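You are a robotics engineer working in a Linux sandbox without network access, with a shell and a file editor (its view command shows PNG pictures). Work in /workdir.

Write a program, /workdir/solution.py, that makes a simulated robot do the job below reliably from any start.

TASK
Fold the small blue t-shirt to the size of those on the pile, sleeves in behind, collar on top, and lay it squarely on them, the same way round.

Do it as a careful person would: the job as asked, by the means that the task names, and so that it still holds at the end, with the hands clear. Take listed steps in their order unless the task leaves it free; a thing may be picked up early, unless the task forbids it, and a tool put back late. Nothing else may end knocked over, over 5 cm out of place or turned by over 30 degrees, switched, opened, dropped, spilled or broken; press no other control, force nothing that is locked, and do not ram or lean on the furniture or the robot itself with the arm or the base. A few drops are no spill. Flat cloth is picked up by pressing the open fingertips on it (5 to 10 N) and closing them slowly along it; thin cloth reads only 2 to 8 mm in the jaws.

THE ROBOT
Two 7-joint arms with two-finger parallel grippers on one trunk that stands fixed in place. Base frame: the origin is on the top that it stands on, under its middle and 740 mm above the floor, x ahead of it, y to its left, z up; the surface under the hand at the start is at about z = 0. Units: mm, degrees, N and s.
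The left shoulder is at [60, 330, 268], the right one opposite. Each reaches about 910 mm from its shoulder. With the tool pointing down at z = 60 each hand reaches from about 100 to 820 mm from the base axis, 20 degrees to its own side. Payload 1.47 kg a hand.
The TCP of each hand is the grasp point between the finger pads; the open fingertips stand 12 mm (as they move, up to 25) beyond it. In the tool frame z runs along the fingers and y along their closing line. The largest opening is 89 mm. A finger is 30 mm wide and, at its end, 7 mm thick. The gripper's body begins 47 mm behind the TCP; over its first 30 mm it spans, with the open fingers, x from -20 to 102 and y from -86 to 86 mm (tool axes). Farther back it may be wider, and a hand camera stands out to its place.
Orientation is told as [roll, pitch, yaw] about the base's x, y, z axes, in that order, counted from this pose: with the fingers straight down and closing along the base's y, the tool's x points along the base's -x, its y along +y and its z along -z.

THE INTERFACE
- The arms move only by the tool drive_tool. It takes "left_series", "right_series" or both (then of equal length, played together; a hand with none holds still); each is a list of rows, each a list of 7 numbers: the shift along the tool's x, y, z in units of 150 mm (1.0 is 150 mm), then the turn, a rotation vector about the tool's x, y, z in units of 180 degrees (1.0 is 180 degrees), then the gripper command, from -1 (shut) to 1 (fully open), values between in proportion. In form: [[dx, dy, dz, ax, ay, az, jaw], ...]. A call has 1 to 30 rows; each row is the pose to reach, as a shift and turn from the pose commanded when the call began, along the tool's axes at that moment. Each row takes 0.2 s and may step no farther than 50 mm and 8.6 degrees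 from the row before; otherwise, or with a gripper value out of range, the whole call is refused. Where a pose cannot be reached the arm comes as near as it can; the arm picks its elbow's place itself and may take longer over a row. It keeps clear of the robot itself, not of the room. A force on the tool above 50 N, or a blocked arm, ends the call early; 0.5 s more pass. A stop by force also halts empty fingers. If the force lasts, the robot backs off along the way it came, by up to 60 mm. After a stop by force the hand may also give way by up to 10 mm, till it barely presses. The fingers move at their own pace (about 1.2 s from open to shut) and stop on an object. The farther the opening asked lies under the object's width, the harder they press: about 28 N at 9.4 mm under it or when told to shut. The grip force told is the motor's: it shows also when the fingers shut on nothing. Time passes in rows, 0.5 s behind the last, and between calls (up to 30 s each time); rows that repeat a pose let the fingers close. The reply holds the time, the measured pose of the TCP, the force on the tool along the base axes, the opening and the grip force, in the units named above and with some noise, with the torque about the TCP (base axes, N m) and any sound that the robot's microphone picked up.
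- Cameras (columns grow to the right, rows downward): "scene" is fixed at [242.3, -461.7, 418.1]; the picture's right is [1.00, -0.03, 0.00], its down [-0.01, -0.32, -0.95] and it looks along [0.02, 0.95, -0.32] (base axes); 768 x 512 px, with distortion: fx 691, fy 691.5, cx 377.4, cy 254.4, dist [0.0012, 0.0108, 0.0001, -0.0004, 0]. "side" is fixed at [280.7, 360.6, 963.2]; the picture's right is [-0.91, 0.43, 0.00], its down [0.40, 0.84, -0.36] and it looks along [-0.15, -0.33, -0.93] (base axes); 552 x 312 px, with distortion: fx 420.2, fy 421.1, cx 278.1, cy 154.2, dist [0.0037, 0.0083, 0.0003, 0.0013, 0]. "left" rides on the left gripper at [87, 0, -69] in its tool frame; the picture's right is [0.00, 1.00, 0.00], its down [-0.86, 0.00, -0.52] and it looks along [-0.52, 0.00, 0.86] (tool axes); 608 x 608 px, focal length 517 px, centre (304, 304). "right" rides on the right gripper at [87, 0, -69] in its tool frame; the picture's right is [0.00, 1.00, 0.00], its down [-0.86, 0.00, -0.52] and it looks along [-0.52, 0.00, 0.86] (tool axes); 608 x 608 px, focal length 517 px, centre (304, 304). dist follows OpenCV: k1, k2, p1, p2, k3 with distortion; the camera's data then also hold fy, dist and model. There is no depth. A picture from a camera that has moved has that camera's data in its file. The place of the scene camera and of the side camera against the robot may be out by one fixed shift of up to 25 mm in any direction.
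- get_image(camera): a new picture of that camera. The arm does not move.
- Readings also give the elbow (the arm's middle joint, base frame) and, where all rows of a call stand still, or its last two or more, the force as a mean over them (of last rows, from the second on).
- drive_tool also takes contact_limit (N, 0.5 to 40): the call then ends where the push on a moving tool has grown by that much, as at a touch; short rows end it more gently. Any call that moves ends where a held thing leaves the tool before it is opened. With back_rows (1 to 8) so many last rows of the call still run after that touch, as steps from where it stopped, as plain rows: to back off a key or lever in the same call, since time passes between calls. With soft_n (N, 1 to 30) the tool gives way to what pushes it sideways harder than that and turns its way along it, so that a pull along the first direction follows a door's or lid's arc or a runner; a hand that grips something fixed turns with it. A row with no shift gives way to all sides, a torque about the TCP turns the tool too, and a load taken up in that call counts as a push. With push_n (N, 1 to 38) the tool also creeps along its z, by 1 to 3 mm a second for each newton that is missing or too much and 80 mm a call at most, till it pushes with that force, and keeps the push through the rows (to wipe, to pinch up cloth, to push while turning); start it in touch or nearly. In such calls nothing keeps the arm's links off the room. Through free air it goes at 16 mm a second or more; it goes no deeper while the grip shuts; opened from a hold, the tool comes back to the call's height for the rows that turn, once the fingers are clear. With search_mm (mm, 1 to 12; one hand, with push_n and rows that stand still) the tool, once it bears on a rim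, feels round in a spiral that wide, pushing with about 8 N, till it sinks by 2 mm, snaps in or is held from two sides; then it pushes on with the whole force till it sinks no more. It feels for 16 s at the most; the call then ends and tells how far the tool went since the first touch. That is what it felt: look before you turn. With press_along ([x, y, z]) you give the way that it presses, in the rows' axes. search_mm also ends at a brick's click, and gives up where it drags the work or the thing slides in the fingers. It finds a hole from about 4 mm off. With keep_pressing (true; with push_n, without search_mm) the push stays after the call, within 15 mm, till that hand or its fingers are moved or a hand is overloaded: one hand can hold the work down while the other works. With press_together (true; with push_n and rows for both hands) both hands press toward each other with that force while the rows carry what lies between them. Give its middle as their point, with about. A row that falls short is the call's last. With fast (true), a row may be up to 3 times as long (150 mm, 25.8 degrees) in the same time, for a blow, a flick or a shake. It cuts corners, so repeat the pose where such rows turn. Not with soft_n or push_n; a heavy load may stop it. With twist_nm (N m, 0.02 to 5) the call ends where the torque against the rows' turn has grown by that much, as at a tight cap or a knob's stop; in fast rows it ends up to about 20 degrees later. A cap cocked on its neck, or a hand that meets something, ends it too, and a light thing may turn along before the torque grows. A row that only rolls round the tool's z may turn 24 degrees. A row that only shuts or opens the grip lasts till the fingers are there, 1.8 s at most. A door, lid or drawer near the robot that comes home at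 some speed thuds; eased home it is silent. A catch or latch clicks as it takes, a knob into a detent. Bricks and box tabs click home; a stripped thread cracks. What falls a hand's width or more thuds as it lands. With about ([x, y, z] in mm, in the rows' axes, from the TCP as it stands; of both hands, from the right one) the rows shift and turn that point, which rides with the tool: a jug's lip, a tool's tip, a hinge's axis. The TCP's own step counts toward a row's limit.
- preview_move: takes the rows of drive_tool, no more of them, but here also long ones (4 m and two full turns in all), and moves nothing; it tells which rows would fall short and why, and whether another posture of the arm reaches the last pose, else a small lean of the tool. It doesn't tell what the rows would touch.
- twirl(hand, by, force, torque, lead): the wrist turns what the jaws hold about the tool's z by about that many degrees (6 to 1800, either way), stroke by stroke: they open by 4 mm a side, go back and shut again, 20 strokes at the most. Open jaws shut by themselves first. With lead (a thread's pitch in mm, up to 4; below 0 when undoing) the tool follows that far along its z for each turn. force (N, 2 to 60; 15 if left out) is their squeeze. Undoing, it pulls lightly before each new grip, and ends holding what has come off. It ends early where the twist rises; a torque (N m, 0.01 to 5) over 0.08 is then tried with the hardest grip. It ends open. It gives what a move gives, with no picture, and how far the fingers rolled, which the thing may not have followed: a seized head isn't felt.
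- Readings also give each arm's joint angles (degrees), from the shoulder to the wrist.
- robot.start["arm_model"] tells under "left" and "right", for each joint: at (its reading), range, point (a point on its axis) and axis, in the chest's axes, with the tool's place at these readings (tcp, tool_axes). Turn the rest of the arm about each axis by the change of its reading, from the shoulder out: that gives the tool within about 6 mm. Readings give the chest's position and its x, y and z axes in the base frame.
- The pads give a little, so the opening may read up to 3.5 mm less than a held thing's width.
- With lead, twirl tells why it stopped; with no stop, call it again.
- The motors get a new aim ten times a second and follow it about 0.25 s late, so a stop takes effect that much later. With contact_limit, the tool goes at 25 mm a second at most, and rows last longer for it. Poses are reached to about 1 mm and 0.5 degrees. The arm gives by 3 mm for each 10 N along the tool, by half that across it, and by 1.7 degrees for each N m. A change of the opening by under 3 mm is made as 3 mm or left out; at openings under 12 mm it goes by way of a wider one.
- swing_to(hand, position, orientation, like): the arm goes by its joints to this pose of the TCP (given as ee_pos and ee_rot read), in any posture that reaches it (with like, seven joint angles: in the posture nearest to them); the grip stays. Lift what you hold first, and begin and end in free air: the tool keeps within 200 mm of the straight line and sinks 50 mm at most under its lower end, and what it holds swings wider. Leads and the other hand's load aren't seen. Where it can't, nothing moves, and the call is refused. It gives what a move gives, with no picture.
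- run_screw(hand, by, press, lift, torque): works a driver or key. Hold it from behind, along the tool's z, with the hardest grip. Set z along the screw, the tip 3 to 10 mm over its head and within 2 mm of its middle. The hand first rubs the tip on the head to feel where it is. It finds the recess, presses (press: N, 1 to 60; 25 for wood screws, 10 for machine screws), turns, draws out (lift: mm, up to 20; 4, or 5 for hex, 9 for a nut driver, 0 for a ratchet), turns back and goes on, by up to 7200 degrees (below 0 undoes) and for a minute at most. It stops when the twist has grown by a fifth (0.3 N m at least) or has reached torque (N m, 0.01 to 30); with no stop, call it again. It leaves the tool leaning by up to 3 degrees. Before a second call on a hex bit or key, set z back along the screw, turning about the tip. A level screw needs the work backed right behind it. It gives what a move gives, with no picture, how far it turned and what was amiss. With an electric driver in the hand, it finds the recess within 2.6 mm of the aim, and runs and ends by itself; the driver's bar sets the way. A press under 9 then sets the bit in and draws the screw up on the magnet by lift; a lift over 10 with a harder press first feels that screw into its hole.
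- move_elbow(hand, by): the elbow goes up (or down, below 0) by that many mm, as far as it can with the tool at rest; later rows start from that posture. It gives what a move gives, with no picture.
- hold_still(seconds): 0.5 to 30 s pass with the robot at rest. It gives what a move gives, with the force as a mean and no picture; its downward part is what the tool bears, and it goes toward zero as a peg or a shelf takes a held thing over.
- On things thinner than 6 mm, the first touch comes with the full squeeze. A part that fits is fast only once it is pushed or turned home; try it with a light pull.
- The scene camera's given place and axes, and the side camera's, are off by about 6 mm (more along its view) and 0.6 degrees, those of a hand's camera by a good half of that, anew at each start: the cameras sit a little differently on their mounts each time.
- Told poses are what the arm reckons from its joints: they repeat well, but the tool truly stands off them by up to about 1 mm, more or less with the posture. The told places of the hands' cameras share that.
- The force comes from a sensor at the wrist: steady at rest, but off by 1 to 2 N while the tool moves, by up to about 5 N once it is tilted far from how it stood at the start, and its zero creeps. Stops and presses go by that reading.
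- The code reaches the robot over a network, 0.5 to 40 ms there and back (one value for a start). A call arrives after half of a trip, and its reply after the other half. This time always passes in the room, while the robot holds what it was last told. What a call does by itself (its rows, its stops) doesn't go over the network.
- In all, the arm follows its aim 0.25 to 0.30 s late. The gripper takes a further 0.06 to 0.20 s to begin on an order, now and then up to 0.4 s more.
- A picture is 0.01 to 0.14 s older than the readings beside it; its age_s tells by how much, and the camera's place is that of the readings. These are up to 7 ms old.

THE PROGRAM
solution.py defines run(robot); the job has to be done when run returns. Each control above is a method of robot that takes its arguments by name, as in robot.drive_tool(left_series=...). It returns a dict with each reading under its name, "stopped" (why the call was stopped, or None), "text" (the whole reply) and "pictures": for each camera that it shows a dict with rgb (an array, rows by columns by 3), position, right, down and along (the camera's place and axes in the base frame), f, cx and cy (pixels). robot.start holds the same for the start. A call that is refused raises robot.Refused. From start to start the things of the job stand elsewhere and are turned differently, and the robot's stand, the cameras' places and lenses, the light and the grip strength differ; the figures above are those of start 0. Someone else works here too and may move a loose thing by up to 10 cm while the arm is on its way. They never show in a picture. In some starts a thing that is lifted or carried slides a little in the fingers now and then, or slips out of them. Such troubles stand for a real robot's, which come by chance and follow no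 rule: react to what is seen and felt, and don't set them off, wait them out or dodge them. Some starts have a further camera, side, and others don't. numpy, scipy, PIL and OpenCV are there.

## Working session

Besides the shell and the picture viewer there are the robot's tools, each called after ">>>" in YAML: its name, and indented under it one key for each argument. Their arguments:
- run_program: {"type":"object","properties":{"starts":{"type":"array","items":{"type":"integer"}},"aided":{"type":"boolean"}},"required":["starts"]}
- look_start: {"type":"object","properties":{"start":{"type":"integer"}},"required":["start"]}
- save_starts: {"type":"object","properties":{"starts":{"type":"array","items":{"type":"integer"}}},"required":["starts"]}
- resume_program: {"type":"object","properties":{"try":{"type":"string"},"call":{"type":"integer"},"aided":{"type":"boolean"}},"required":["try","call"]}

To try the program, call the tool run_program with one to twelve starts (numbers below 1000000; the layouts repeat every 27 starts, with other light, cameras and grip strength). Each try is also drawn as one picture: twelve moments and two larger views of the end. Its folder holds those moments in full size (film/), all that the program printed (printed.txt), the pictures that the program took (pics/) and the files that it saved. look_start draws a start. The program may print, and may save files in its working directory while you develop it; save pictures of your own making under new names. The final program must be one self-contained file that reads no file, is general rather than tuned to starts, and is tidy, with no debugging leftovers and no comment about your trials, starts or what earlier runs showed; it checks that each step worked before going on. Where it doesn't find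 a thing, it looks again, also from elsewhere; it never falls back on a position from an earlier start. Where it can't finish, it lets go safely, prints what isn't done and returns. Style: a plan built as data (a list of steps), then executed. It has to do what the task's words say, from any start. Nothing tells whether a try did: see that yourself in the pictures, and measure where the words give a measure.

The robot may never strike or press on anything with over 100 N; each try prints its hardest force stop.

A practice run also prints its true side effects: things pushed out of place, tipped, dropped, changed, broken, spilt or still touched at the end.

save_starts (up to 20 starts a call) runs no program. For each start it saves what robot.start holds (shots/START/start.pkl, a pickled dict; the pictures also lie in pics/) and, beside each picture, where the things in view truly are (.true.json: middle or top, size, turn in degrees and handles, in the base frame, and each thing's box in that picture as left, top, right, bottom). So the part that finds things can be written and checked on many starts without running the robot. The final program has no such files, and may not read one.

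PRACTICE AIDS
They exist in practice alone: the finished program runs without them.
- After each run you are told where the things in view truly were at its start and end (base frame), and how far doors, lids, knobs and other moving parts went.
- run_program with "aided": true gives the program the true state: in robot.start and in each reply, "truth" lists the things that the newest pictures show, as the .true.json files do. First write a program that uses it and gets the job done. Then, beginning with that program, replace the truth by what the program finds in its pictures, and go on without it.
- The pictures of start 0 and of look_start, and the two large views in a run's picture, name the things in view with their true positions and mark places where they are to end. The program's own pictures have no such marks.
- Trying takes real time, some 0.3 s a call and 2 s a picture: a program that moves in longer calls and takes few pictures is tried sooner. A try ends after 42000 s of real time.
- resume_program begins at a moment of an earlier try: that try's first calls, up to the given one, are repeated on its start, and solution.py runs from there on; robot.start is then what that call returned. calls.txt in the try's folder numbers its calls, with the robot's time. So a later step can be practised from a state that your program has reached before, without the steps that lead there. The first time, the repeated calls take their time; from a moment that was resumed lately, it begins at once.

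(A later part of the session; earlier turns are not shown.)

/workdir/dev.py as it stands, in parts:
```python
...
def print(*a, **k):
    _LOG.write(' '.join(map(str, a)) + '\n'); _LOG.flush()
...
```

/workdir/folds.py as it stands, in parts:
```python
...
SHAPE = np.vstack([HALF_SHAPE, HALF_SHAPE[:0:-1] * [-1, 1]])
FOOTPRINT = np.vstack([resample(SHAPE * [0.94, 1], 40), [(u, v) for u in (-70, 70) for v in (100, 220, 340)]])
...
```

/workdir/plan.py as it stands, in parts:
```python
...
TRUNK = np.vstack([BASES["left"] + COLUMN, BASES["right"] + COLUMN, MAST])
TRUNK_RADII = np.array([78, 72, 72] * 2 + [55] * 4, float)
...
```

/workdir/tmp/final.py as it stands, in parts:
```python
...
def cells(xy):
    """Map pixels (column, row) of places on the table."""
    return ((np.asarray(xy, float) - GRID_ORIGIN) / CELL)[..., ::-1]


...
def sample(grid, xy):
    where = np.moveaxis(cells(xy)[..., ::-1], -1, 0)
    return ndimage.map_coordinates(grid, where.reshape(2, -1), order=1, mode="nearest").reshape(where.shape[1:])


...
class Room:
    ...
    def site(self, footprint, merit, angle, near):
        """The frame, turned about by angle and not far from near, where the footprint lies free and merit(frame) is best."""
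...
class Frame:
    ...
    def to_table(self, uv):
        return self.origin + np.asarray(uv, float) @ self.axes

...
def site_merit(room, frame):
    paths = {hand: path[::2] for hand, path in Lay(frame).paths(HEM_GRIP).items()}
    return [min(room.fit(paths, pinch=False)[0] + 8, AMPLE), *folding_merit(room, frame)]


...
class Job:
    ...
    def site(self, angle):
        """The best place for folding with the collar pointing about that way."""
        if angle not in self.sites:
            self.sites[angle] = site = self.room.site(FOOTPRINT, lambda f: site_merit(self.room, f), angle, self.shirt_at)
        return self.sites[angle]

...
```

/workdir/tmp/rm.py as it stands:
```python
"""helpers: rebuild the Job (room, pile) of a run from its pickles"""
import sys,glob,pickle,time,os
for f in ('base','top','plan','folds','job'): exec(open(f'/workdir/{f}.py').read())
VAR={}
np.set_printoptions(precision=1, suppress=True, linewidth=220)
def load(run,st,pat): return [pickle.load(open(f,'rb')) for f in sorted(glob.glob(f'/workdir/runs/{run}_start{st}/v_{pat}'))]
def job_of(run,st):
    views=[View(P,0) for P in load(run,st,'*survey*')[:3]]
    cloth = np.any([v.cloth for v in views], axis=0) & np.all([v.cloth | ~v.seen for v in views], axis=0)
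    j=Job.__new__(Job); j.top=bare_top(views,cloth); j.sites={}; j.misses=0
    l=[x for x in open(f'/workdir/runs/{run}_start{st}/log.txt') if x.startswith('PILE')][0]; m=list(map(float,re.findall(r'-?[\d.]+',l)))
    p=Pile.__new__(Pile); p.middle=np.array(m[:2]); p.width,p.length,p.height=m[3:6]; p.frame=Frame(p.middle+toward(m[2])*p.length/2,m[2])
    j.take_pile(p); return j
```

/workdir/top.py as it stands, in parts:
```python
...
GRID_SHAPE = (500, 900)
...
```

```bash
cd /workdir && for s in $(seq 147 158); do awk -v s=$s '/^PILE/{h=$(NF-3)} /^STEP/{st=$0} /^PACKET/{p=$2" "$3} /^GRIP/{ if (st ~ /lay the/) g=g" "$3"("$4")"} /^WAY/{w=$2} /^FINAL/{print s, "h",int(h), "P",p,"grips",g,"short",w, $0; g=""}' runs/022_start$s/log.txt | cut -c1-130; done; echo; grep -vE '^#|^ +T |^PREVIEW' runs/022_start150/log.txt | cut -c1-210 | head -150
```

```text
147 h 57 P 190.0 223.0 grips  7.2(11) 6.0(5) short 20 FINAL slack 0 print 1.08 at [ 11.7 -37.2] creases 8.0 over 16.5 [(5, 11), (3
147 h 57 P 184.0 211.0 grips  8.0(18) 8.0(18) short 20 FINAL slack 3 print 1.03 at [ 15.6 -26.6] creases 140.0 over 12.1 [(11, 13)
148 h 58 P 176.0 217.0 grips  7.1(12) 8.0(17) short 0 FINAL slack 0 print 0.93 at [  5.2 -11.5] creases 264.0 over 16.4 [(5, 17), 
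149 h 52 P 174.0 215.0 grips  7.8(14) 5.5(2) short 20 FINAL slack 0 print 0.98 at [ -5.9 -15.6] creases 44.0 over 13.0 [(-2, 10), 
151 h 57 P 182.0 229.0 grips  6.5(6) 5.7(2) short 0 FINAL slack 0 print 0.96 at [ 4.2 10.1] creases 144.0 over 18.4 [(-1, 1), (7, 
152 h 57 P 194.0 219.0 grips  7.2(11) 6.0(5) short 0 FINAL slack 0 print 0.96 at [ -0.8 -10.1] creases 0.0 over 25.0 [(1, 3), (14,
152 h 57 P 170.0 215.0 grips  6.9(10) 7.2(12) short 0 FINAL slack 3 print 0.97 at [ -4.  -24.6] creases 196.0 over 18.2 [(-3, 5), 
153 h 48 P 174.0 209.0 grips  7.2(11) 6.5(8) short 20 FINAL slack 0 print 0.99 at [-14.9 -17. ] creases 64.0 over 10.8 [(-3, 7), (
154 h 48 P 180.0 211.0 grips  6.8(10) 7.2(11) short 0 FINAL slack 0 print 0.9 at [ 2.7 -3.7] creases 0.0 over 16.2 [(6, 16), (-2, 
155 h 61 P 186.0 219.0 grips  5.6(1) 6.0(3) short 0 FINAL slack 0 print 0.95 at [10.1 -8.8] creases 12.0 over 31.2 [(18, 32), (-6,
155 h 61 P 190.0 213.0 grips  3.6(-10) 6.4(3) short 0 FINAL slack 3 print 0.92 at [  1.3 -25.8] creases 0.0 over 23.5 [(12, 24), (
156 h 44 P 178.0 209.0 grips  6.7(8) 6.5(7) short 0 FINAL slack 0 print 1.0 at [  1.3 -20. ] creases 24.0 over 16.6 [(-2, 2), (-2,
157 h 44 P 180.0 213.0 grips  7.7(13) 5.3(1) short 0 FINAL slack 0 print 1.0 at [ -6.2 -11. ] creases 180.0 over 26.5 [(-6, -4), (
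157 h 44 P 176.0 209.0 grips  5.5(0) 5.5(0) short 0 FINAL slack 6 print 0.98 at [-13.9 -28.6] creases 12.0 over 24.5 [(0, 6), (14,
158 h 52 P 178.0 223.0 grips  6.0(3) 6.0(3) short 0 FINAL slack 0 print 0.98 at [  1.3 -13.3] creases 16.0 over 17.4 [(12, 14), (4
158 h 52 P 194.0 211.0 grips  7.5(14) 7.5(14) short 0 FINAL slack 6 print 0.94 at [ -7.2 -18.4] creases 36.0 over 20.2 [(16, 18), 

LAYOUT None {}
STEP find the shirt and the pile
PILE [ 275.4 -229.4] -8.571849216856014 177.25318813682122 212.7365538153885 62.19242585947654 0.9289218235212212 wall 588.0
STEP keep the pile clear
STEP spread the shirt out face down
STATE 33596 0.29 up False [242.8 -51.7] -45 misfit 45.35 sleeves -78.0
SITE [482.6 196.3] 21 [ 17.5 -12.6  -2.5 -11.3]
TIPS [143.9 206.9] [237.  -39.6]
FIT -8 0.0 {'left': [[151, 184, 26, -73, -3, 10, 0], [35, 157, 41, -69, -19, 19, 30]], 'right': [[227, -21, 25, -63, 1, -2, 0], [127, -81, 38, -69, -9, -9, 30]]}
    STOP stopped in row 3 (left hand): the force on the tool changed by as much as was asked; the commanded pose now lies on the row's line, as far along as th
LAY 0 257 3.8077673568948747
STATE 76528 0.37 up False [34.6 97.2] -177 misfit 19.47 sleeves -24.0
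HEM 0 False [384.2 -13.4] [352.9 206. ]
FIT 9 0.0 {'left': [[359, 186, 24, -82, 0, 0, 0], [35, 157, 41, -69, -19, 19, 30]], 'right': [[376, 7, 24, -82, 0, 0, 0], [127, -81, 38, -69, -9, -9, 30]]}
    STOP stopped in row 4 (left hand): the force on the tool changed by as much as was asked; the commanded pose now lies on the row's line, as far along as th
LAY 0 228 -18.77019691467285
    NOTE left hand out of reach, approached as far as the arm can: row 5 (row 5: the arm would meet the robot's body; short by 7.0 mm and 7.0 degrees)
GENTLY -9
STATE 100368 0.37 down False [445.2 209. ] 28 misfit 3.56 sleeves -10.0
SITE [ 81.4 142.4] 161 [ 23.  -12.3  -6.2  17.5]
HEM 180 False [461.8  -6.1] [395.2 257.8]
FIT 15 0.0 {'left': [[405, 239, 24, -76, 0, 0, 0], [526, 126, 42, -109, 27, 0, 30]], 'right': [[456, 11, 26, 104, -2, 7, 0], [454, -127, 38, 71, -13, 0, 30]]}
    STOP stopped in row 5 (left hand): the force on the tool changed by as much as was asked; the commanded pose now lies on the row's line, as far along as th
LAY 0 284 14.5
STATE 129304 0.5 down False [528.3 119.8] 6 misfit 1.4 sleeves 58.0
HEM 0 False [124.5 229.4] [106.6 -63.4]
FIT -17 6.0 {'left': [[126, 202, 27, -93, 1, 15, 0], [35, 157, 41, -69, -19, 19, 30]], 'right': [[112, -39, 26, 87, -1, -10, 0], [129, -85, 38, 111, -13, 0, 30]]}
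FIT -22 0.0 {'left': [[126, 202, 27, -93, 1, 15, 0], [35, 157, 41, -69, -19, 19, 30]], 'right': [[111, -39, 26, -82, 1, -10, 0], [127, -81, 38, -69, -9, -9, 30]]}
    STOP stopped in row 2 (right hand): the force on the tool changed by as much as was asked; the commanded pose now lies on the row's line, as far along as t
LAY 0 260 3.1981696417152534
STATE 123248 0.46 down False [472.9 200.4] 23 misfit 0.84 sleeves 22.0
MERIT -23 {1: np.float64(19.21245820387996), -1: np.float64(-9.88156743375454)} [-22.5  -2.5 -20.9]
SHOULDERS 0 False [478.2  56.7] [364.9 318.8]
FIT 22 0.0 {'left': [[379, 302, 24, -67, 0, 0, 0], [384, 302, 33, -69, 0, 0, 30]], 'right': [[468, 75, 24, -67, 0, 0, 0], [480, 52, 33, -69, 0, 0, 30]]}
    STOP stopped in row 3 (left hand): the force on the tool changed by as much as was asked; the commanded pose now lies on the row's line, as far along as th
LAY 0 270 21.75
STATE 134276 0.62 down False [457.4 183.3] 21 misfit 0.87 sleeves 42.0
MERIT -28 {1: np.float64(3.6469069093969324), -1: np.float64(-19.135872840881348)} [-27.6  -4.3 -33.5]
HEM 0 False [ 13.6 170.7] [ 123.3 -114.5]
FIT -7 0.0 {'left': [[29, 150, 26, -69, -4, 9, 0], [35, 157, 41, -69, -19, 19, 30]], 'right': [[119, -94, 24, 111, 0, 0, 0], [129, -85, 38, 111, -13, 0, 30]]}
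    STOP stopped in row 3 (right hand): the force on the tool changed by as much as was asked; the commanded pose now lies on the row's line, as far along as t
LAY 0 279 7.434754999425799
STATE 133060 0.67 down False [487.5 222.3] 23 misfit 0.68 sleeves 32.0
MERIT -15 {1: np.float64(-2.526975729931735), -1: np.float64(-7.400169372558594)} [-15.   -3.  -20.1]
SHOULDERS 0 False [503.9  72.5] [381.1 344.8]
FIT 22 0.0 {'left': [[388, 325, 24, -66, 0, 0, 0], [384, 302, 33, -69, 0, 0, 30]], 'right': [[493, 90, 24, -66, 0, 0, 0], [480, 52, 33, -69, 0, 0, 30]]}
    STOP stopped in row 3 (right hand): the force on the tool changed by as much as was asked; the commanded pose now lies on the row's line, as far along as t
LAY 0 271 21.75
STATE 139948 0.73 down False [452.8 195.7] 22 misfit 0.6 sleeves 54.0
MERIT -33 {1: np.float64(5.551843950279405), -1: np.float64(-18.86105073710185)} [-33.   -6.3 -23.4]
HEM 0 False [  3.4 178.8] [ 111.7 -113. ]
FIT -6 0.0 {'left': [[16, 157, 26, -70, -3, 9, 0], [35, 157, 41, -69, -19, 19, 30]], 'right': [[108, -91, 25, -70, 1, -2, 0], [127, -81, 38, -69, -9, -9, 30]]}
    STOP stopped in row 3 (left hand): the force on the tool changed by as much as was asked; the commanded pose now lies on the row's line, as far along as th
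LAY 0 284 5.743326762624191
STATE 132996 0.65 down False [484.2 209.7] 23 misfit 0.6 sleeves 28.0
MERIT -24 {1: np.float64(13.75), -1: np.float64(-15.862983703613281)} [-24.2  -2.5 -20.1]
SHOULDERS 0 False [491.9  49.9] [375.2 335.9]
FIT 22 0.0 {'left': [[386, 318, 24, -68, 0, 0, 0], [384, 302, 33, -69, 0, 0, 30]], 'right': [[490, 72, 24, -68, 0, 0, 0], [480, 52, 33, -69, 0, 0, 30]]}
    STOP stopped in row 3 (right hand): the force on the tool changed by as much as was asked; the commanded pose now lies on the row's line, as far along as t
LAY 0 284 21.75
STATE 139048 0.71 down False [459.  180.8] 21 misfit 0.71 sleeves 54.0
MERIT -27 {1: np.float64(3.703936205820483), -1: np.float64(-19.82895988167118)} [-26.7  -4.3 -37.4]
HEM 0 False [  9.3 169.9] [ 112.3 -119.2]
FIT -4 0.0 {'left': [[23, 148, 26, -70, -3, 9, 0], [35, 157, 41, -69, -19, 19, 30]], 'right': [[107, -99, 24, -70, 0, 0, 0], [127, -81, 38, -69, -9, -9, 30]]}
    STOP stopped in row 3 (left hand): the force on the tool changed by as much as was asked; the commanded pose now lies on the row's line, as far along as th
LAY 0 277 7.005909764357625
STATE 135524 0.64 down False [484.2 214.1] 23 misfit 0.68 sleeves 28.0
MERIT -20 {1: np.float64(12.25), -1: np.float64(-17.881567433754498)} [-19.8  -2.5 -24.2]
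SHOULDERS 0 False [501.9  50.7] [379.2 335.9]
FIT 22 0.0 {'left': [[389, 317, 24, -67, 0, 0, 0], [384, 302, 33, -69, 0, 0, 30]], 'right': [[496, 71, 24, -67, 0, 0, 0], [480, 52, 33, -69, 0, 0, 30]]}
    STOP stopped in row 3 (left hand): the force on the tool changed by as much as was asked; the commanded pose now lies on the row's line, as far along as th
LAY 0 281 21.75
STATE 140624 0.73 down False [456.8 190.9] 21 misfit 0.52 sleeves 62.0
MERIT -32 {1: np.float64(7.1435351917347845), -1: np.float64(-18.989815107583155)} [-31.8  -5.5 -24.7]
HEM 0 False [  3.6 178.7] [ 110.5 -115.4]
FIT -6 0.0 {'left': [[16, 156, 26, -70, -3, 9, 0], [35, 157, 41, -69, -19, 19, 30]], 'right': [[108, -93, 25, -70, 1, -2, 0], [127, -81, 38, -69, -9, -9, 30]]}
    STOP stopped in row 3 (left hand): the force on the tool changed by as much as was asked; the commanded pose now lies on the row's line, as far along as th
LAY 0 285 5.470257786995843
STATE 134780 0.68 down False [484.4 226. ] 23 misfit 0.71 sleeves 32.0
MERIT -15 {1: np.float64(-2.526975729931735), -1: np.float64(-2.7374114990234375)} [-15.3  -3.  -20.1]
STEP draw the sleeves out
FRAME [484.4 226. ] 23.1 L [155. 187. 181. 161. 157. 157. 157. 155.] R [153. 189. 201. 155. 157. 159. 157. 157.] top [19.  9.  5. 13. 17. 15.  9.  5. 17.] bottom [427. 427. 425. 425. 425. 425. 425. 427. 429.]
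CUFFS {1: array([185.,  94.]), -1: array([187.,  92.])}
FIT -3 0.0 {'left': [[327, 352, 25, 23, 2, 1, 0], [309, 370, 48, 23, 0, 42, 30]], 'right': [[470, 24, 24, 203, 0, 0, 0], [480, -10, 37, 199, 0, 0, 30]]}
    STOP stopped in row 3 (right hand): the force on the tool changed by as much as was asked; the commanded pose now lies on the row's line, as far along as t
FRAME [484.7 232.4] 23.7 L [167. 191. 189. 161. 159. 157. 157. 153.] R [169. 199. 211. 159. 159. 159. 155. 155.] top [17. 11.  3. 13. 15. 15.  9.  3. 17.] bottom [425. 425. 425. 425. 425. 425. 425. 427. 429.]
CUFFS {1: array([189.,  86.]), -1: array([199.,  94.])}
STEP fold one side and its sleeve in
FRAME [484.7 232.4] 23.7 L [167. 191. 189. 161. 159. 157. 157. 153.] R [169. 199. 211. 159. 159. 159. 155. 155.] top [17. 11.  3. 13. 15. 15.  9.  3. 17.] bottom [425. 425. 425. 425. 425. 425. 425. 427. 429.]
SIDE -1 crease 83 cuff [199.  94.] corner [155. 429.]
NOWAY -19 inf
FIT 8 0.0 {'left': [[474, 18, 25, 24, 5, 2, 0], [364, 211, 40, 24, 0, 0, 30]], 'right': [[201, -54, 28, 204, -21, -9, 0], [122, 78, 46, 204, -27, 0, 30]]}
GRIP left 3.6 5
GRIP right 2.0 -10
FRAME [482.1 217.2] 22.7 L [173. 189. 195. 157. 157. 155. 155. 151.] R [87. 85. 81. 79. 75. 71. 77. 81.] top [23.  9. 15. 17. 15. 11. -3.  7. 13.] bottom [421. 427. 433. 437. 421. 419. 421. 423. 423.]
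SIDE -1 crease 83 cuff [ 83. 130.] corner [ 79. 431.]
STEP fold the other side and its sleeve in
FRAME [482.1 217.2] 22.7 L [173. 189. 195. 157. 157. 155. 155. 151.] R [87. 85. 81. 79. 75. 71. 77. 81.] top [23.  9. 15. 17. 15. 11. -3.  7. 13.] bottom [421. 427. 433. 437. 421. 419. 421. 423. 423.]
SIDE 1 crease 91 cuff [189.  84.] corner [155. 421.]
FIT -6 86.0 {'left': [[333, 352, 25, 23, 2, 1, 0], [383, 173, 40, 23, 0, 0, 30]], 'right': [[52, 198, 26, 23, 7, 3, 0], [97, 62, 42, 23, -13, 0, 30]]}
FIT -9 95.0 {'left': [[334, 353, 24, -157, 0, 0, 0], [383, 173, 40, -157, 0, 0, 30]], 'right': [[53, 198, 25, 23, 5, 2, 0], [97, 62, 42, 23, -13, 0, 30]]}
FIT -9 61.0 {'left': [[333, 352, 25, 23, 2, 1, 0], [383, 173, 40, 23, 0, 0, 30]], 'right': [[52, 198, 26, 203, 7, 3, 0], [108, 62, 47, 203, -42, 0, 30]]}
NOWAY -6 61.0
NOWAY -16 inf
FIT -3 24.0 {'left': [[345, 327, 24, 23, 0, 0, 0], [372, 198, 40, 23, 0, 0, 30]], 'right': [[50, 197, 27, 23, 12, 5, 0], [97, 62, 42, 23, -13, 0, 30]]}
FIT -6 24.0 {'left': [[345, 327, 24, -157, 0, 0, 0], [372, 198, 40, -157, 0, 0, 30]], 'right': [[50, 197, 27, 23, 12, 5, 0], [97, 62, 42, 23, -13, 0, 30]]}
FIT -7 27.0 {'left': [[345, 327, 24, 23, 0, 0, 0], [372, 198, 40, 23, 0, 0, 30]], 'right': [[51, 197, 26, 203, 9, 4, 0], [108, 62, 47, 203, -42, 0, 30]]}
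FIT -10 27.0 {'left': [[345, 327, 24, -157, 0, 0, 0], [372, 198, 40, -157, 0, 0, 30]], 'right': [[51, 197, 26, 203, 9, 4, 0], [108, 62, 47, 203, -42, 0, 30]]}
NOWAY -3 24.0
NOWAY -16 inf
NOWAY -3 inf
NOWAY -16 inf
FIT 13 108.0 {'right': [[62, 176, 25, 23, 5, 2, 0], [96, 90, 38, 23, 0, 0, 30]]}
FIT 10 0.0 {'right': [[62, 176, 25, 203, 5, 2, 0], [104, 97, 45, 203, -19, -19, 30]]}
GRIP right 5.6 28
FRAME [480.2 210.4] 21.1 L [159. 191. 187. 147. 135. 121. 109.  99.] R [81. 81. 79. 79. 75. 71. 77. 79.] top [25.  9.  9. 13. 13. 13.  5.  3. 13.] bottom [419. 427. 431. 437. 423. 425. 425. 429. 433.]
SIDE 1 crease 91 cuff [191.  96.] corner [103. 431.]
NOWAY -3 inf
FIT 24 0.0 {'left': [[336, 322, 25, 21, -2, -1, 0], [369, 162, 40, 21, 0, 0, 30]]}
GRIP left 3.6 8
FRAME [479.5 198.2] 20.3 L [ 69.  81.  97. 107. 117. 131. 137. 133.] R [71. 71. 71. 73. 69. 67. 73. 67.] top [539.  11.  -1.   7.   9.  11.   9.  15.  99.] bottom [-79. 421. 425. 429. 419. 419. 421. 421. 423.]
SIDE 1 crease 91 cuff [ 89. 130.] corner [136. 429.]
FIT 13 104.0 {'right': [[50, 177, 25, 20, 2, 1, 0], [82, 77, 42, 20, -13, 0, 30]]}
FIT 10 0.0 {'right': [[50, 177, 25, 200, 2, 1, 0], [92, 77, 46, 200, -42, 0, 30]]}
GRIP right 4.0 14
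FRAME [468.5 205.2] 23.5 L [ 71.  85.  99. 109. 109. 107. 103.  95.] R [69. 71. 71. 71. 67. 61. 63. 65.] top [539.  13.  -1.   7.   9.  11.   9.  13.  85.] bottom [-79. 423. 427. 429. 431. 425. 425. 429. 431.]
SIDE 1 crease 91 cuff [ 95. 130.] corner [ 97. 431.]
STEP fold the hem up
FRAME [468.3 204.9] 23.0 L [ 71.  83.  99. 107. 107. 105. 101.  91.] R [69. 73. 71. 71. 67. 63. 67. 67.] top [539.  11.  -1.   5.   9.  11.   9.  13.  85.] bottom [-79. 425. 427. 429. 431. 425. 425. 431. 431.]
NOWAY -18 inf
FIT 25 0.0 {'left': [[454, 199, 24, -67, 0, 0, 0], [492, 215, 34, -67, 0, 0, 30]]}
FRAME [509.8 222.3] 24.9 L [ 71.  83.  97. 105. 107. 107. 105.  99.] R [71. 75. 73. 75. 75. 71. 67. 61.] top [539.   5.  -3.  11.   9.   9.   7.   9.  89.] bottom [-79. 427. 425. 425. 423. 423. 425. 425. 427.]
NOWAY -7 inf
FIT 20 0.0 {'left': [[495, 216, 24, 115, 0, 0, 0], [525, 233, 42, 115, 20, 0, 30]]}
FRAME [557.1 241. ] 25.6 L [ 71.  83.  99. 107. 107. 109. 107.  95.] R [71. 73. 73. 73. 73. 69. 65. 59.] top [539.   3.  -3.   9.  11.  13.   5.   5.  83.] bottom [-79. 411. 423. 421. 421. 421. 421. 421. 423.]
NOWAY -80 inf
NOWAY -47 inf
SETBACK fold the hem up the arms have no room for the next move 
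Could not fold the hem up: the arms have no room for the next move.
STEP keep the pile clear
STEP spread the shirt out face down
STATE 70164 0.37 down False [555.7 249.1] 33 misfit 20.76 sleeves -82.0
TIPS [537.7 291.3] [138.1 151.7]
FIT 10 0.0 {'left': [[520, 275, 26, -137, 7, 7, 0], [35, 157, 41, -69, -19, 19, 30]], 'right': [[157, 145, 24, -20, 0, 0, 0], [129, -85, 38, 111, -13, 0, 30]]}
LAY 0 280 7.159049324235024
STATE 81200 0.31 up False [ 89.2 234. ] 119 misfit 18.16 sleeves -44.0
HEM 0 False [ 121.3 -103.1] [390.9 -30.4]
FIT -7 0.0 {'left': [[370, -34, 24, -165, 0, 0, 0], [35, 157, 41, -69, -19, 19, 30]], 'right': [[138, -104, 27, 15, 12, 3, 0], [129, -85, 38, 111, -13, 0, 30]]}
    STOP stopped in row 3 (left hand): the force on the tool changed by as much as was asked; the commanded pose now lies on the row's line, as far along as th
LAY 0 258 11.127492904663086
```

```bash
cd /workdir && cat > tmp/s15.py <<'E'
exec(open('/workdir/tmp/rm.py').read())
run,st=sys.argv[1],int(sys.argv[2])
j=job_of(run,st); R=j.room
im=np.zeros(GRID_SHAPE+(3,),np.uint8); im[R.free>0]=(200,200,160); im[R.off_pile<0]=(50,70,160)
for c,r in zip(TRUNK,TRUNK_RADII): cv2.circle(im,tuple(cells(c[:2]).astype(int)),int(r/2),(255,0,0),1)
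cols=[(255,0,255),(0,160,0),(0,0,0),(255,120,0)]
for a,col in zip((0,90,180,-90),cols):
    t=time.time(); s=R.site(FOOTPRINT,lambda f:site_merit(R,f),a,np.array([300,100.]))
    print(a,s.origin,round(s.angle),np.array(site_merit(R,s)),sample(R.free,s.to_table(FOOTPRINT)).min(),round(time.time()-t))
    cv2.polylines(im,[cells(s.to_table(SHAPE)).astype(np.int32)],True,col,1)
cv2.imwrite('/workdir/tmp/s.png',cv2.resize(im[::-1,::-1,::-1][50:,100:800],None,fx=1.6,fy=1.6))
E
rm -f tmp/s.png; python3 tmp/s15.py 022 150
```

```text
0 [482.6 196.3] 21 [ 17.5 -12.6  -2.5 -11.3] 9.181358 61
90 [483.5 199.7] 21 [ 11.7 -13.1  -2.5  -7.4] 7.162926 58
180 [ 81.4 142.4] 161 [ 23.  -12.3  -6.2  17.5] 3.3000748 60
-90 [143.  -44.2] -126 [ 15.3 -10.3   2.2  -8.3] 7.9638886 61
```

View /workdir/runs/022_start150/film.png

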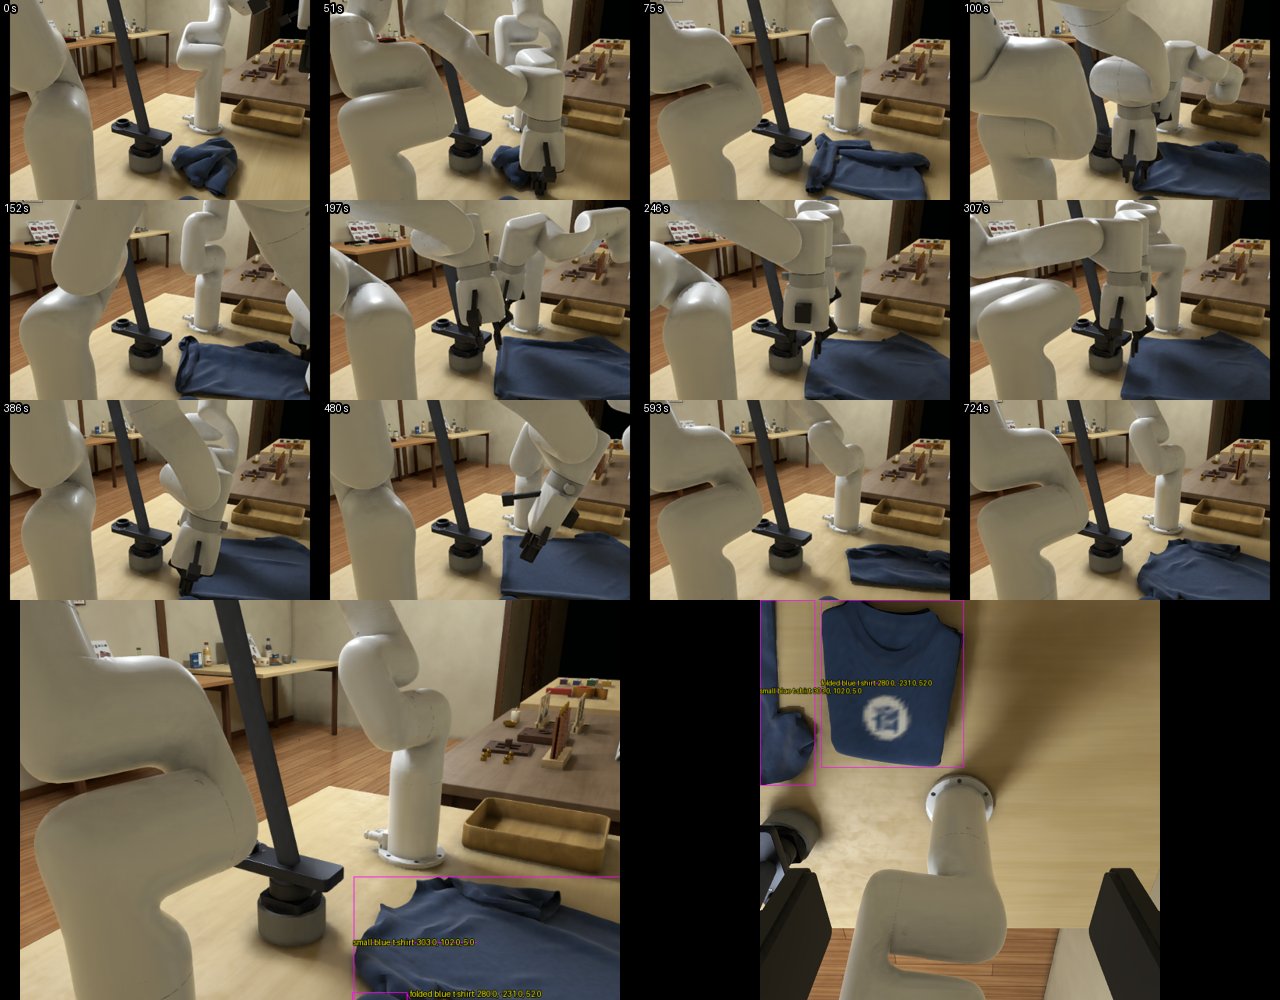

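View /workdir/tmp/s.png

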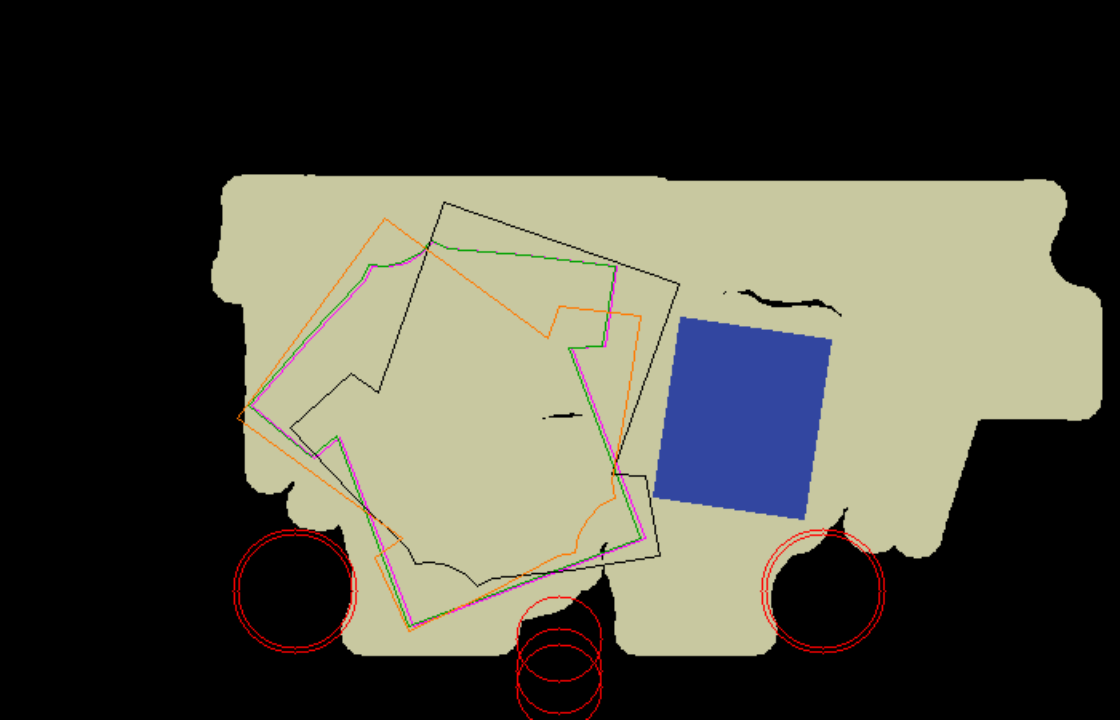

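```bash
cd /workdir && for d in runs/0{14,15,16,17,18,19,20,21,22}_start*; do s=${d##*start}; if [ $((s%27)) = 15 ] || [ $((s%27)) = 0 ]; then echo "== $d layout $((s%27))"; grep -E '^(SITE|SETBACK|MERIT|PACKET|OFF|Not done)' $d/log.txt | cut -c1-150 | sed 's/np.float64//g' | head -14; tail -3 $d/calls.txt | head -1 | cut -c1-60; fi; done
```

```text
== runs/014_start0 layout 0
SITE [623.8 180.1] -0.907911850305263 [-0.3 -2.3 15.   8.9]
52 74.1 s preview_move
== runs/014_start15 layout 15
SITE [486.  187.1] 19.979394780445848 [11.5 -5.5  0.  -5.6]
77 123.1 s preview_move
== runs/015_start0 layout 0
SITE [623.8 180. ] -0.7582502111105653 [ 7.6 -1.7 23.8 12. ]
MERIT [-3.  23.8 13.1]
SETBACK Could not fold one side and its sleeve in: the side is not folded straight.
SETBACK Could not spread the shirt out face down: it does not work out.
Not done: spread the shirt out face down; draw the sleeves out; fold one side and its sleeve in; fold the other side and its sleeve in; fold the hem u
149 236.8 s drive_tool
== runs/015_start15 layout 15
SITE [492.6 169.6] 17.568236397168366 [14.4 -5.5  6.4 -3. ]
MERIT [-33.4   9.  -38.4]
MERIT [-33.8  -2.2 -32.8]
MERIT [-7.4  4.8 -3.8]
SETBACK Could not fold one side and its sleeve in: the arms have no room for the next move.
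SETBACK Could not spread the shirt out face down: stopped in row 1 (left hand): the arm was blocked (arm near the robot's body); the commanded pose is
SETBACK Could not spread the shirt out face down: it does not work out.
Not done: spread the shirt out face down; draw the sleeves out; fold one side and its sleeve in; fold the other side and its sleeve in; fold the hem u
201 234.5 s drive_tool
== runs/016_start0 layout 0
SITE [620.5 175.1] -1 [11.8  0.  23.8  1.8]
MERIT [ -1.6  22.7 -14.1]
SETBACK Could not fold the hem up: stopped in row 5 (left hand): the arm was blocked (hand on the other arm); the commanded pose is now the measured o
Not done: fold the hem up; turn the folded shirt round; lay the shirt on the pile.
133 201.9 s preview_move
== runs/016_start15 layout 15
SITE [489.2 174.8] 18 [ 22.5 -10.4   3.   -3. ]
MERIT [-14.1  -2.5  -6.5]
SETBACK Could not fold the hem up: the arms have no room for the next move.
Not done: fold the hem up; turn the folded shirt round; lay the shirt on the pile.
156 209.8 s drive_tool
== runs/017_start0 layout 0
SITE [603.4 198.2] 1 [15.8 18.2 18.7 22. ]
MERIT [18.2 -1.7 22.5]
SETBACK Could not fold the other side and its sleeve in: stopped in row 6 (left hand): the arm was blocked (arm near the other arm); the commanded pos
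Not done: fold the other side and its sleeve in; fold the hem up; lay the shirt on the pile.
78 135.5 s drive_tool
== runs/017_start15 layout 15
SITE [407.4 -97.9] -59 [23.  10.7  7.   4.4]
SETBACK Could not spread the shirt out face down: stopped in row 8 (left hand): the arm was blocked (arm near the other arm); the commanded pose is no
Not done: spread the shirt out face down; draw the sleeves out; fold one side and its sleeve in; fold the other side and its sleeve in; fold the hem u
39 85.9 s preview_move
== runs/020_start108 layout 0
SITE [545.5  52.3] -50 [16.6  5.   0.   0. ]
MERIT [  5.    0.  -31.6]
SITE [172.5 295.7] 164 [25.   2.8 21.8  0. ]
MERIT [-54.1  11.9   0. ]
SETBACK Could not spread the shirt out face down: it does not work out.
Not done: spread the shirt out face down; draw the sleeves out; fold one side and its sleeve in; fold the other side and its sleeve in; fold the hem u
163 335.4 s drive_tool
== runs/020_start123 layout 15
SITE [495.6 157.6] 17 [ 22.  -13.   12.   -6.2]
MERIT [-20.   -3.   -7.3]
MERIT [-13.6  -3.5  -3. ]
SETBACK Could not fold the other side and its sleeve in: the arms have no room for the next move.
SETBACK Could not spread the shirt out face down: it does not work out.
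Not done: spread the shirt out face down; draw the sleeves out; fold one side and its sleeve in; fold the other side and its sleeve in; fold the hem u
295 332.8 s drive_tool
== runs/021_start135 layout 0
SITE [549.5  56. ] -50 [0.8 6.5 0.  0. ]
SITE [175.4 306.6] 162 [25.   6.1 21.2  0. ]
MERIT 9 {1: (21.0), -1: (10.823733279370586)} [ 8.7 -0.6 -1.4]
PACKET 200.0 211.0 0.95 9.3
PACKET 200.0 211.0 0.95 9.3
PACKET 196.0 217.0 0.94 5.2
PACKET 196.0 217.0 0.94 5.2
OFF [  3.9 -12.1]
198 354.4 s get_image
== runs/022_start150 layout 15
SITE [482.6 196.3] 21 [ 17.5 -12.6  -2.5 -11.3]
SITE [ 81.4 142.4] 161 [ 23.  -12.3  -6.2  17.5]
MERIT -23 {1: (19.21245820387996), -1: (-9.88156743375454)} [-22.5  -2.5 -20.9]
MERIT -28 {1: (3.6469069093969324), -1: (-19.135872840881348)} [-27.6  -4.3 -33.5]
MERIT -15 {1: (-2.526975729931735), -1: (-7.400169372558594)} [-15.   -3.  -20.1]
MERIT -33 {1: (5.551843950279405), -1: (-18.86105073710185)} [-33.   -6.3 -23.4]
MERIT -24 {1: (13.75), -1: (-15.862983703613281)} [-24.2  -2.5 -20.1]
MERIT -27 {1: (3.703936205820483), -1: (-19.82895988167118)} [-26.7  -4.3 -37.4]
MERIT -20 {1: (12.25), -1: (-17.881567433754498)} [-19.8  -2.5 -24.2]
MERIT -32 {1: (7.1435351917347845), -1: (-18.989815107583155)} [-31.8  -5.5 -24.7]
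MERIT -15 {1: (-2.526975729931735), -1: (-2.7374114990234375)} [-15.3  -3.  -20.1]
SETBACK fold the hem up the arms have no room for the next move 
SETBACK spread the shirt out face down the time is up 
Not done: spread the shirt out face down; draw the sleeves out; fold one side and its sleeve in; fold the other side and its sleeve in; fold the hem u
430 721.7 s drive_tool
```

```bash
cd /workdir && grep -l 'hand on the other arm\|near the other arm' runs/0{16,17,18,19,20,21,22}_*/log.txt; for f in runs/016_start0 runs/021_start144; do echo == $f; grep -B6 -A3 'STOP.*other arm' $f/log.txt | cut -c1-250; done; echo == 151; sed -n 116,135p runs/022_start151/log.txt | cut -c1-220; sed -n 90,100p runs/022_start151/calls.txt; ls runs/022_start151/film runs/022_start151/pics | head -40
```

```text
runs/016_start0/log.txt
runs/016_start12/log.txt
runs/016_start15/log.txt
runs/017_start0/log.txt
runs/017_start15/log.txt
runs/018_start57/log.txt
runs/019_start106/log.txt
runs/021_start144/log.txt
runs/022_start151/log.txt
runs/022_start158/log.txt
== runs/016_start0
FIT -3 0.0 {'left': [[176, 204, 27, 92, -1, 17, 0], [611, 244, 56, 92, 27, 0, 30]], 'right': [[180, 99, 28, -87, -1, 20, 0], [618, 132, 57, -88, 19, 19, 30]]}
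#90 [3315s t=191.7] travel n=6 l:[178 202 135.8] [0 18 -87] F[0.2, 3.0, 2.2] o41.6 g0.0 r:[182 90 135.4] [-0 -20 93] F[0.1, -3.4, -2.0] o41.6 g0.0
      T [190 156 4] [200 176 17] [527 167 22] [486 211 42] [606 207 2] 0.48 46.0 q [1 -73 56 165 37 87 109] [-14 -56 79 142 80 63 105]
#91 [3341s t=194.3] pinch n=3 l:[178 202 42.3] [0 17 -87] F[0.6, 4.4, 1.5] o57.5 g0.0 r:[181 92 42.3] [-0 -20 93] F[-0.4, -4.7, -1.2] o57.5 g0.0
      T [190 156 4] [200 175 15] [527 167 22] [486 211 42] [606 207 2] 0.48 46.0 q [25 -31 42 175 17 46 138] [-23 -55 98 143 97 54 96]
#92 [3463s t=197.8] pinch n=5 l:[191 179 28.5] [2 10 -88] F[-0.1, 0.3, 1.8] o1.6 g27.7 r:[187 88 33.1] [0 -25 92] F[0.3, -1.2, -0.4] o0.0 g22.3
    STOP stopped in row 5 (left hand): the arm was blocked (hand on the other arm); the commanded pose is now the measured one
      T [193 145 5] [209 152 7] [525 168 22] [483 211 42] [603 211 2] 0.46 46.0 q [24 -26 42 176 19 34 137] [-24 -54 100 145 105 53 89]
SETBACK Could not fold the hem up: stopped in row 5 (left hand): the arm was blocked (hand on the other arm); the commanded pose is now the measured one.

== runs/021_start144
SIDE -1 crease 89 cuff [195. 110.] corner [158. 427.]
FIT 22 0.0 {'left': [[474, 85, 24, -8, 0, 0, 0], [481, 286, 40, -8, 0, 0, 30]], 'right': [[185, 162, 24, -8, 0, 0, 0], [196, 309, 43, -8, -9, 9, 30]]}
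#214 [8514s t=497.2] pinch n=7 l:[474 85 133.8] [0 0 172] F[-0.1, 0.2, -0.3] o42.0 g0.1 r:[185 162 134.8] [0 -0 172] F[0.3, 0.1, 0.2] o42.0 g0.0
#215 [8524s t=498.5] gather n=3 l:[475 86 34.3] [0 0 172] F[0.1, -0.2, -0.3] o42.0 g0.1 r:[184 161 35.6] [0 -0 172] F[0.1, 0.2, 0.2] o42.0 g0.1
#216 [8581s t=500.8] gather n=5 l:[476 86 26.8] [-0 0 172] F[-1.2, 2.4, 8.0] o4.5 g27.7 r:[186 162 27.0] [0 -0 172] F[0.0, 0.2, 5.4] o2.8 g28.2
#217 [8637s t=503.2] put_down n=10 l:[472 170 87.0] [0 -0 172] F[0.0, 0.7, -0.3] o4.5 g28.1 r:[179 218 64.2] [0 -0 172] F[0.6, 0.2, 0.0] o2.8 g27.4
    STOP stopped in row 7 (left hand): the arm was blocked (arm near the other arm); the commanded pose is now the measured one
SETBACK fold the other side and its sleeve in stopped in row 7 (left hand): the arm was blocked (arm near the other arm); the commanded pose is now the measured one 
Could not fold the other side and its sleeve in: stopped in row 7 (left hand): the arm was blocked (arm near the other arm); the commanded pose is now the measured one.
#218 [8660s t=504.1] let_go n=2 l:[474 84 48.8] [0 0 172] F[-0.1, 0.6, -0.6] o4.5 g27.7 r:[184 161 49.2] [-0 0 172] F[0.2, 0.1, 0.3] o2.8 g27.8
== 151
#71 [2752s t=162.2] find_shirt n=3 l:[441 183 575.5] [0 31 -180] F[0.7, -0.2, -0.4] o88.9 g0.1 r:[309 -330 479.9] [0 0 180] F[-0.2, -0.1, -0.6] o88.9 g0.0
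#72 pic find_shirt left
FRAME [575.8 222.2] 21.3 L [95. 93. 91. 87. 83. 83. 83. 81.] R [83. 89. 87. 85. 85. 85. 83. 81.] top [27. 15.  7. 11.  9.  7.  1. 13. 31.] bottom [421. 447. 445. 443. 441. 439. 435. 441. 425.]
FIT 1 0.0 {'left': [[150, 108, 27, 95, 1, 10, 0], [570, 283, 50, 111, 3, -7, 30]], 'right': [[190, 6, 27, -69, -7, 17, 0], [603, 178, 54, -69, 17, 7, 30]]}
#73 [2764s t=165.1] pinch n=6 l:[149 105 136.2] [2 10 -85] F[0.2, 0.0, 0.0] o42.2 g0.1 r:[193 0 136.8] [0 -18 111] F[0.1, -0.1, -0.5] o42.6 g0.1
#74 [2777s t=166.7] gather n=3 l:[149 105 43.7] [2 10 -85] F[-0.2, 0.2, 0.0] o42.2 g0.0 r:[193 1 43.4] [0 -18 111] F[-0.1, -0.3, -0.4] o42.6 g0.0
#75 [2880s t=170.0] gather n=5 l:[151 94 28.3] [2 9 -86] F[0.7, 2.6, 10.5] o0.0 g16.8 r:[192 6 31.0] [0 -18 111] F[-0.1, -2.1, 7.9] o2.7 g21.1
AGAIN left
#76 [2937s t=171.8] gather n=2 l:[149 115 40.2] [2 12 -85] F[0.1, 0.2, 0.1] o55.9 g0.1
#77 [3043s t=175.0] gather n=5 l:[151 115 30.6] [2 11 -84] F[2.1, -0.4, 9.3] o4.2 g21.4
GRIP left 4.2 16
GRIP right 2.7 2
#78 [3211s t=179.8] put_down n=17 l:[521 264 49.2] [-0 -8 -69] F[0.0, -0.1, 0.2] o4.2 g20.9 r:[570 164 54.2] [-10 -4 112] F[-0.2, 0.0, -0.6] o2.7 g21.3
#79 [3290s t=182.1] release n=6 l:[554 276 159.0] [-0 -8 -69] F[0.0, 0.1, 0.2] o30.0 g0.0 r:[599 177 165.3] [-19 -1 112] F[-0.4, -0.2, -0.4] o29.6 g0.0
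#80 [3297s t=184.1] park n=7 l:[312 330 480.3] [-0 0 180] F[-0.1, 0.3, -0.3] o88.5 g0.1 r:[309 -332 479.6] [-1 0 -180] F[-0.1, -0.2, -0.5] o88.9 g0.0
#81 [3301s t=185.6] straighten n=0 l:[312 329 480.5] [-0 -0 180] F[0.2, 0.0, 0.0] o88.5 g0.0 r:[310 -330 480.5] [0 0 -180] F[0.0, 0.0, -0.6] o88.9 g0.1
#82 [3304s t=186.8] find_shirt n=3 l:[434 179 575.2] [-0 30 180] F[0.3, 0.6, 0.1] o88.5 g0.0 r:[310 -330 479.5] [-0 -0 180] F[0.1, -0.1, -0.3] o88.9 g0.1
#83 pic find_shirt left
#84 [3310s t=188.2] find_shirt n=3 l:[459 185 375.1] [-0 31 180] F[0.2, 0.1, -0.2] o88.5 g0.0 r:[310 -330 479.5] [-0 -0 180] F[-0.1, -0.1, -0.4] o88.9 g0.1
#85 pic find_shirt left
90 153.3 s drive_tool
91 154.9 s drive_tool
92 156.2 s drive_tool
93 156.3 s preview_move
94 157.8 s drive_tool
95 160.1 s swing_to
96 161.0 s swing_to
97 161.0 s preview_move
98 162.2 s drive_tool
99 162.2 s get_image
100 163.0 s preview_move
runs/022_start151/film:
00_0s.png
01_47s.png
02_60s.png
03_81s.png
04_93s.png
05_113s.png
06_129s.png
07_153s.png
08_172s.png
09_202s.png
10_226s.png
11_239s.png

runs/022_start151/pics:
000_left.json
000_left.png
000_right.json
000_right.png
000_scene.json
000_scene.png
000_side.json
000_side.png
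002_left.json
002_left.png
003_right.json
003_right.png
005_left.json
005_left.png
009_right.json
009_right.png
012_right.json
012_right.png
015_left.json
015_left.png
036_left.json
036_left.png
057_left.json
057_left.png
072_left.json
```

View /workdir/runs/022_start151/film/07_153s.png

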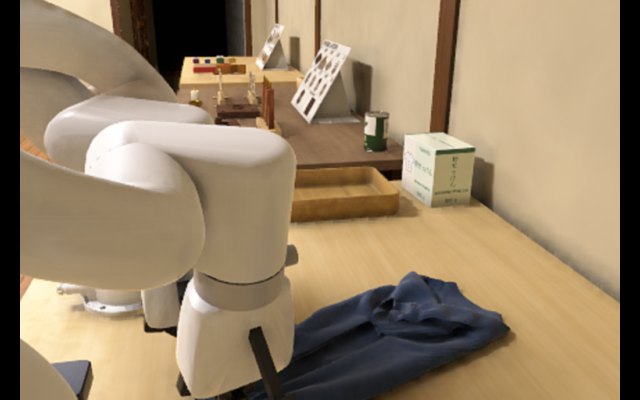

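```bash
cd /workdir && cat kin.py | head -80; grep -B5 -A3 'STOP.*other arm' runs/022_start158/log.txt | cut -c1-250; python3 - <<'E'
import pickle
d=pickle.load(open('/workdir/shots/0/start.pkl','rb')); print(d['arm_model']['left'])
E
```

```text
class Kin:
    def __init__(s, model, chest):
        s.at = np.array(model['at'], float); s.lim = np.array(model['range'], float)
        s.pt = np.array(model['point'], float) + chest
        s.ax = np.array(model['axis'], float); s.ax /= np.linalg.norm(s.ax, axis=1)[:, None]
        s.tcp = np.array(model['tcp'], float) + chest
        s.R = np.array(model['tool_axes'], float).T
        s.K = np.array([[[0, -a[2], a[1]], [a[2], 0, -a[0]], [-a[1], a[0], 0]] for a in s.ax]); s.K2 = s.K @ s.K
    def fk(s, q):
        a = np.radians(q - s.at)
        Rs = np.eye(3) + np.sin(a)[:, None, None] * s.K + (1 - np.cos(a))[:, None, None] * s.K2
        R = np.eye(3); t = np.zeros(3); pts = np.empty((7, 3)); axs = np.empty((7, 3))
        for i in range(7):
            pts[i] = R @ s.pt[i] + t; axs[i] = R @ s.ax[i]
            R = R @ Rs[i]; t = pts[i] - R @ s.pt[i]
        return R @ s.tcp + t, R @ s.R, pts, axs
    def ik(s, p, R, q, n=40, rest=0.0):
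        q = np.array(q, float)
        for _ in range(n):
            p0, Rc, pts, axs = s.fk(q)
            e = np.r_[p - p0, 250 * cv2.Rodrigues(R @ Rc.T)[0].ravel()]
            err = np.linalg.norm(e)
            if err < 0.3 and not rest: break
            J = np.vstack([np.cross(axs, p0 - pts).T, 250 * axs.T])
            Ji = J.T @ np.linalg.inv(J @ J.T + 200 * np.eye(6))
            dq = Ji @ e
            if rest:
                u = (q - s.lim.mean(1)) / (s.lim[:, 1] - s.lim[:, 0]) * 2
                d = -rest * (u ** 5 + np.array([0, 0, 1, 0, 0, 0, 0]) * u)
                dq += d - Ji @ (J @ d)
            dq *= min(1, 0.35 / (np.abs(dq).max() + 1e-9))
            q = np.clip(q + np.degrees(dq), s.lim[:, 0] + 2, s.lim[:, 1] - 2)
        return q, err
def side_ori(heading, tilt, flip=False):
    """fingers tilted from straight down toward heading; camera under the hand, or above with flip"""
    return ori(0, -tilt, heading) @ (np.diag([-1.0, -1, 1]) if flip else np.eye(3))
NOWAY -37 inf
PREVIEW right hand would fall short: row 4 (row 4: the arm would meet the robot's body; short by 8.0 mm and 0.0 degrees; another posture of the arm reaches the last pose)
FIT -11 8.0 {'right': [[262, 374, 27, 182, 15, 0, 0], [299, 228, 40, 182, 0, 0, 30]], 'left': [[574, 369, 24, 2, 0, 0, 0], [590, 230, 38, 2, 0, 0, 30]]}
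GENTLY -13
#276 [10055s t=639.2] pinch n=23 l:[557 357 167.9] [0 2 -178] F[-0.7, 0.5, -0.6] o41.5 g0.0 r:[262 321 161.6] [3 -13 -12] F[-1.0, -0.5, -3.2] o41.5 g0.1
    STOP stopped in row 23 (left hand): the arm was blocked (arm near the other arm); the commanded pose is now the measured one
    NOTE left hand out of reach, approached as far as the arm can: row 23 (row 23: the arm would meet the other arm; short by 13.0 mm and 1.0 degrees)
    NOTE right hand out of reach, approached as far as the arm can: row 23 (row 23: the arm would meet the other arm; short by 24.0 mm and 6.0 degrees)
MISS the hands do not get where they should
{'at': [-38.78, -23.28, 6.24, 119.19, 2.51, 84.04, 146.66], 'range': [[-175.0, 175.0], [-116.0, 118.0], [-175.0, 175.0], [-3.0, 181.0], [-175.0, 175.0], [-95.0, 178.0], [-175.0, 175.0]], 'point': [[60.0, 330.0, 0.0], [60.0, 330.0, 0.0], [-30.3, 257.5, 269.2], [10.7, 283.0, 289.8], [304.0, 471.7, 330.9], [304.0, 471.7, 330.9], [367.4, 513.4, 233.8]], 'axis': [[0.0, 0.0, -1.0], [-0.6264, 0.7795, 0.0], [0.3081, 0.2476, -0.9186], [-0.5448, 0.8375, 0.043], [-0.8311, -0.5461, 0.1049], [-0.5492, 0.8357, -0.0006], [0.0006, 0.0011, 1.0]], 'slides': [False, False, False, False, False, False, False], 'tcp': [367.3, 513.2, 84.0], 'tool_axes': [[-1.0, 0.0005, 0.0006], [0.0005, 1.0, -0.0011], [-0.0006, -0.0011, -1.0]]}
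```

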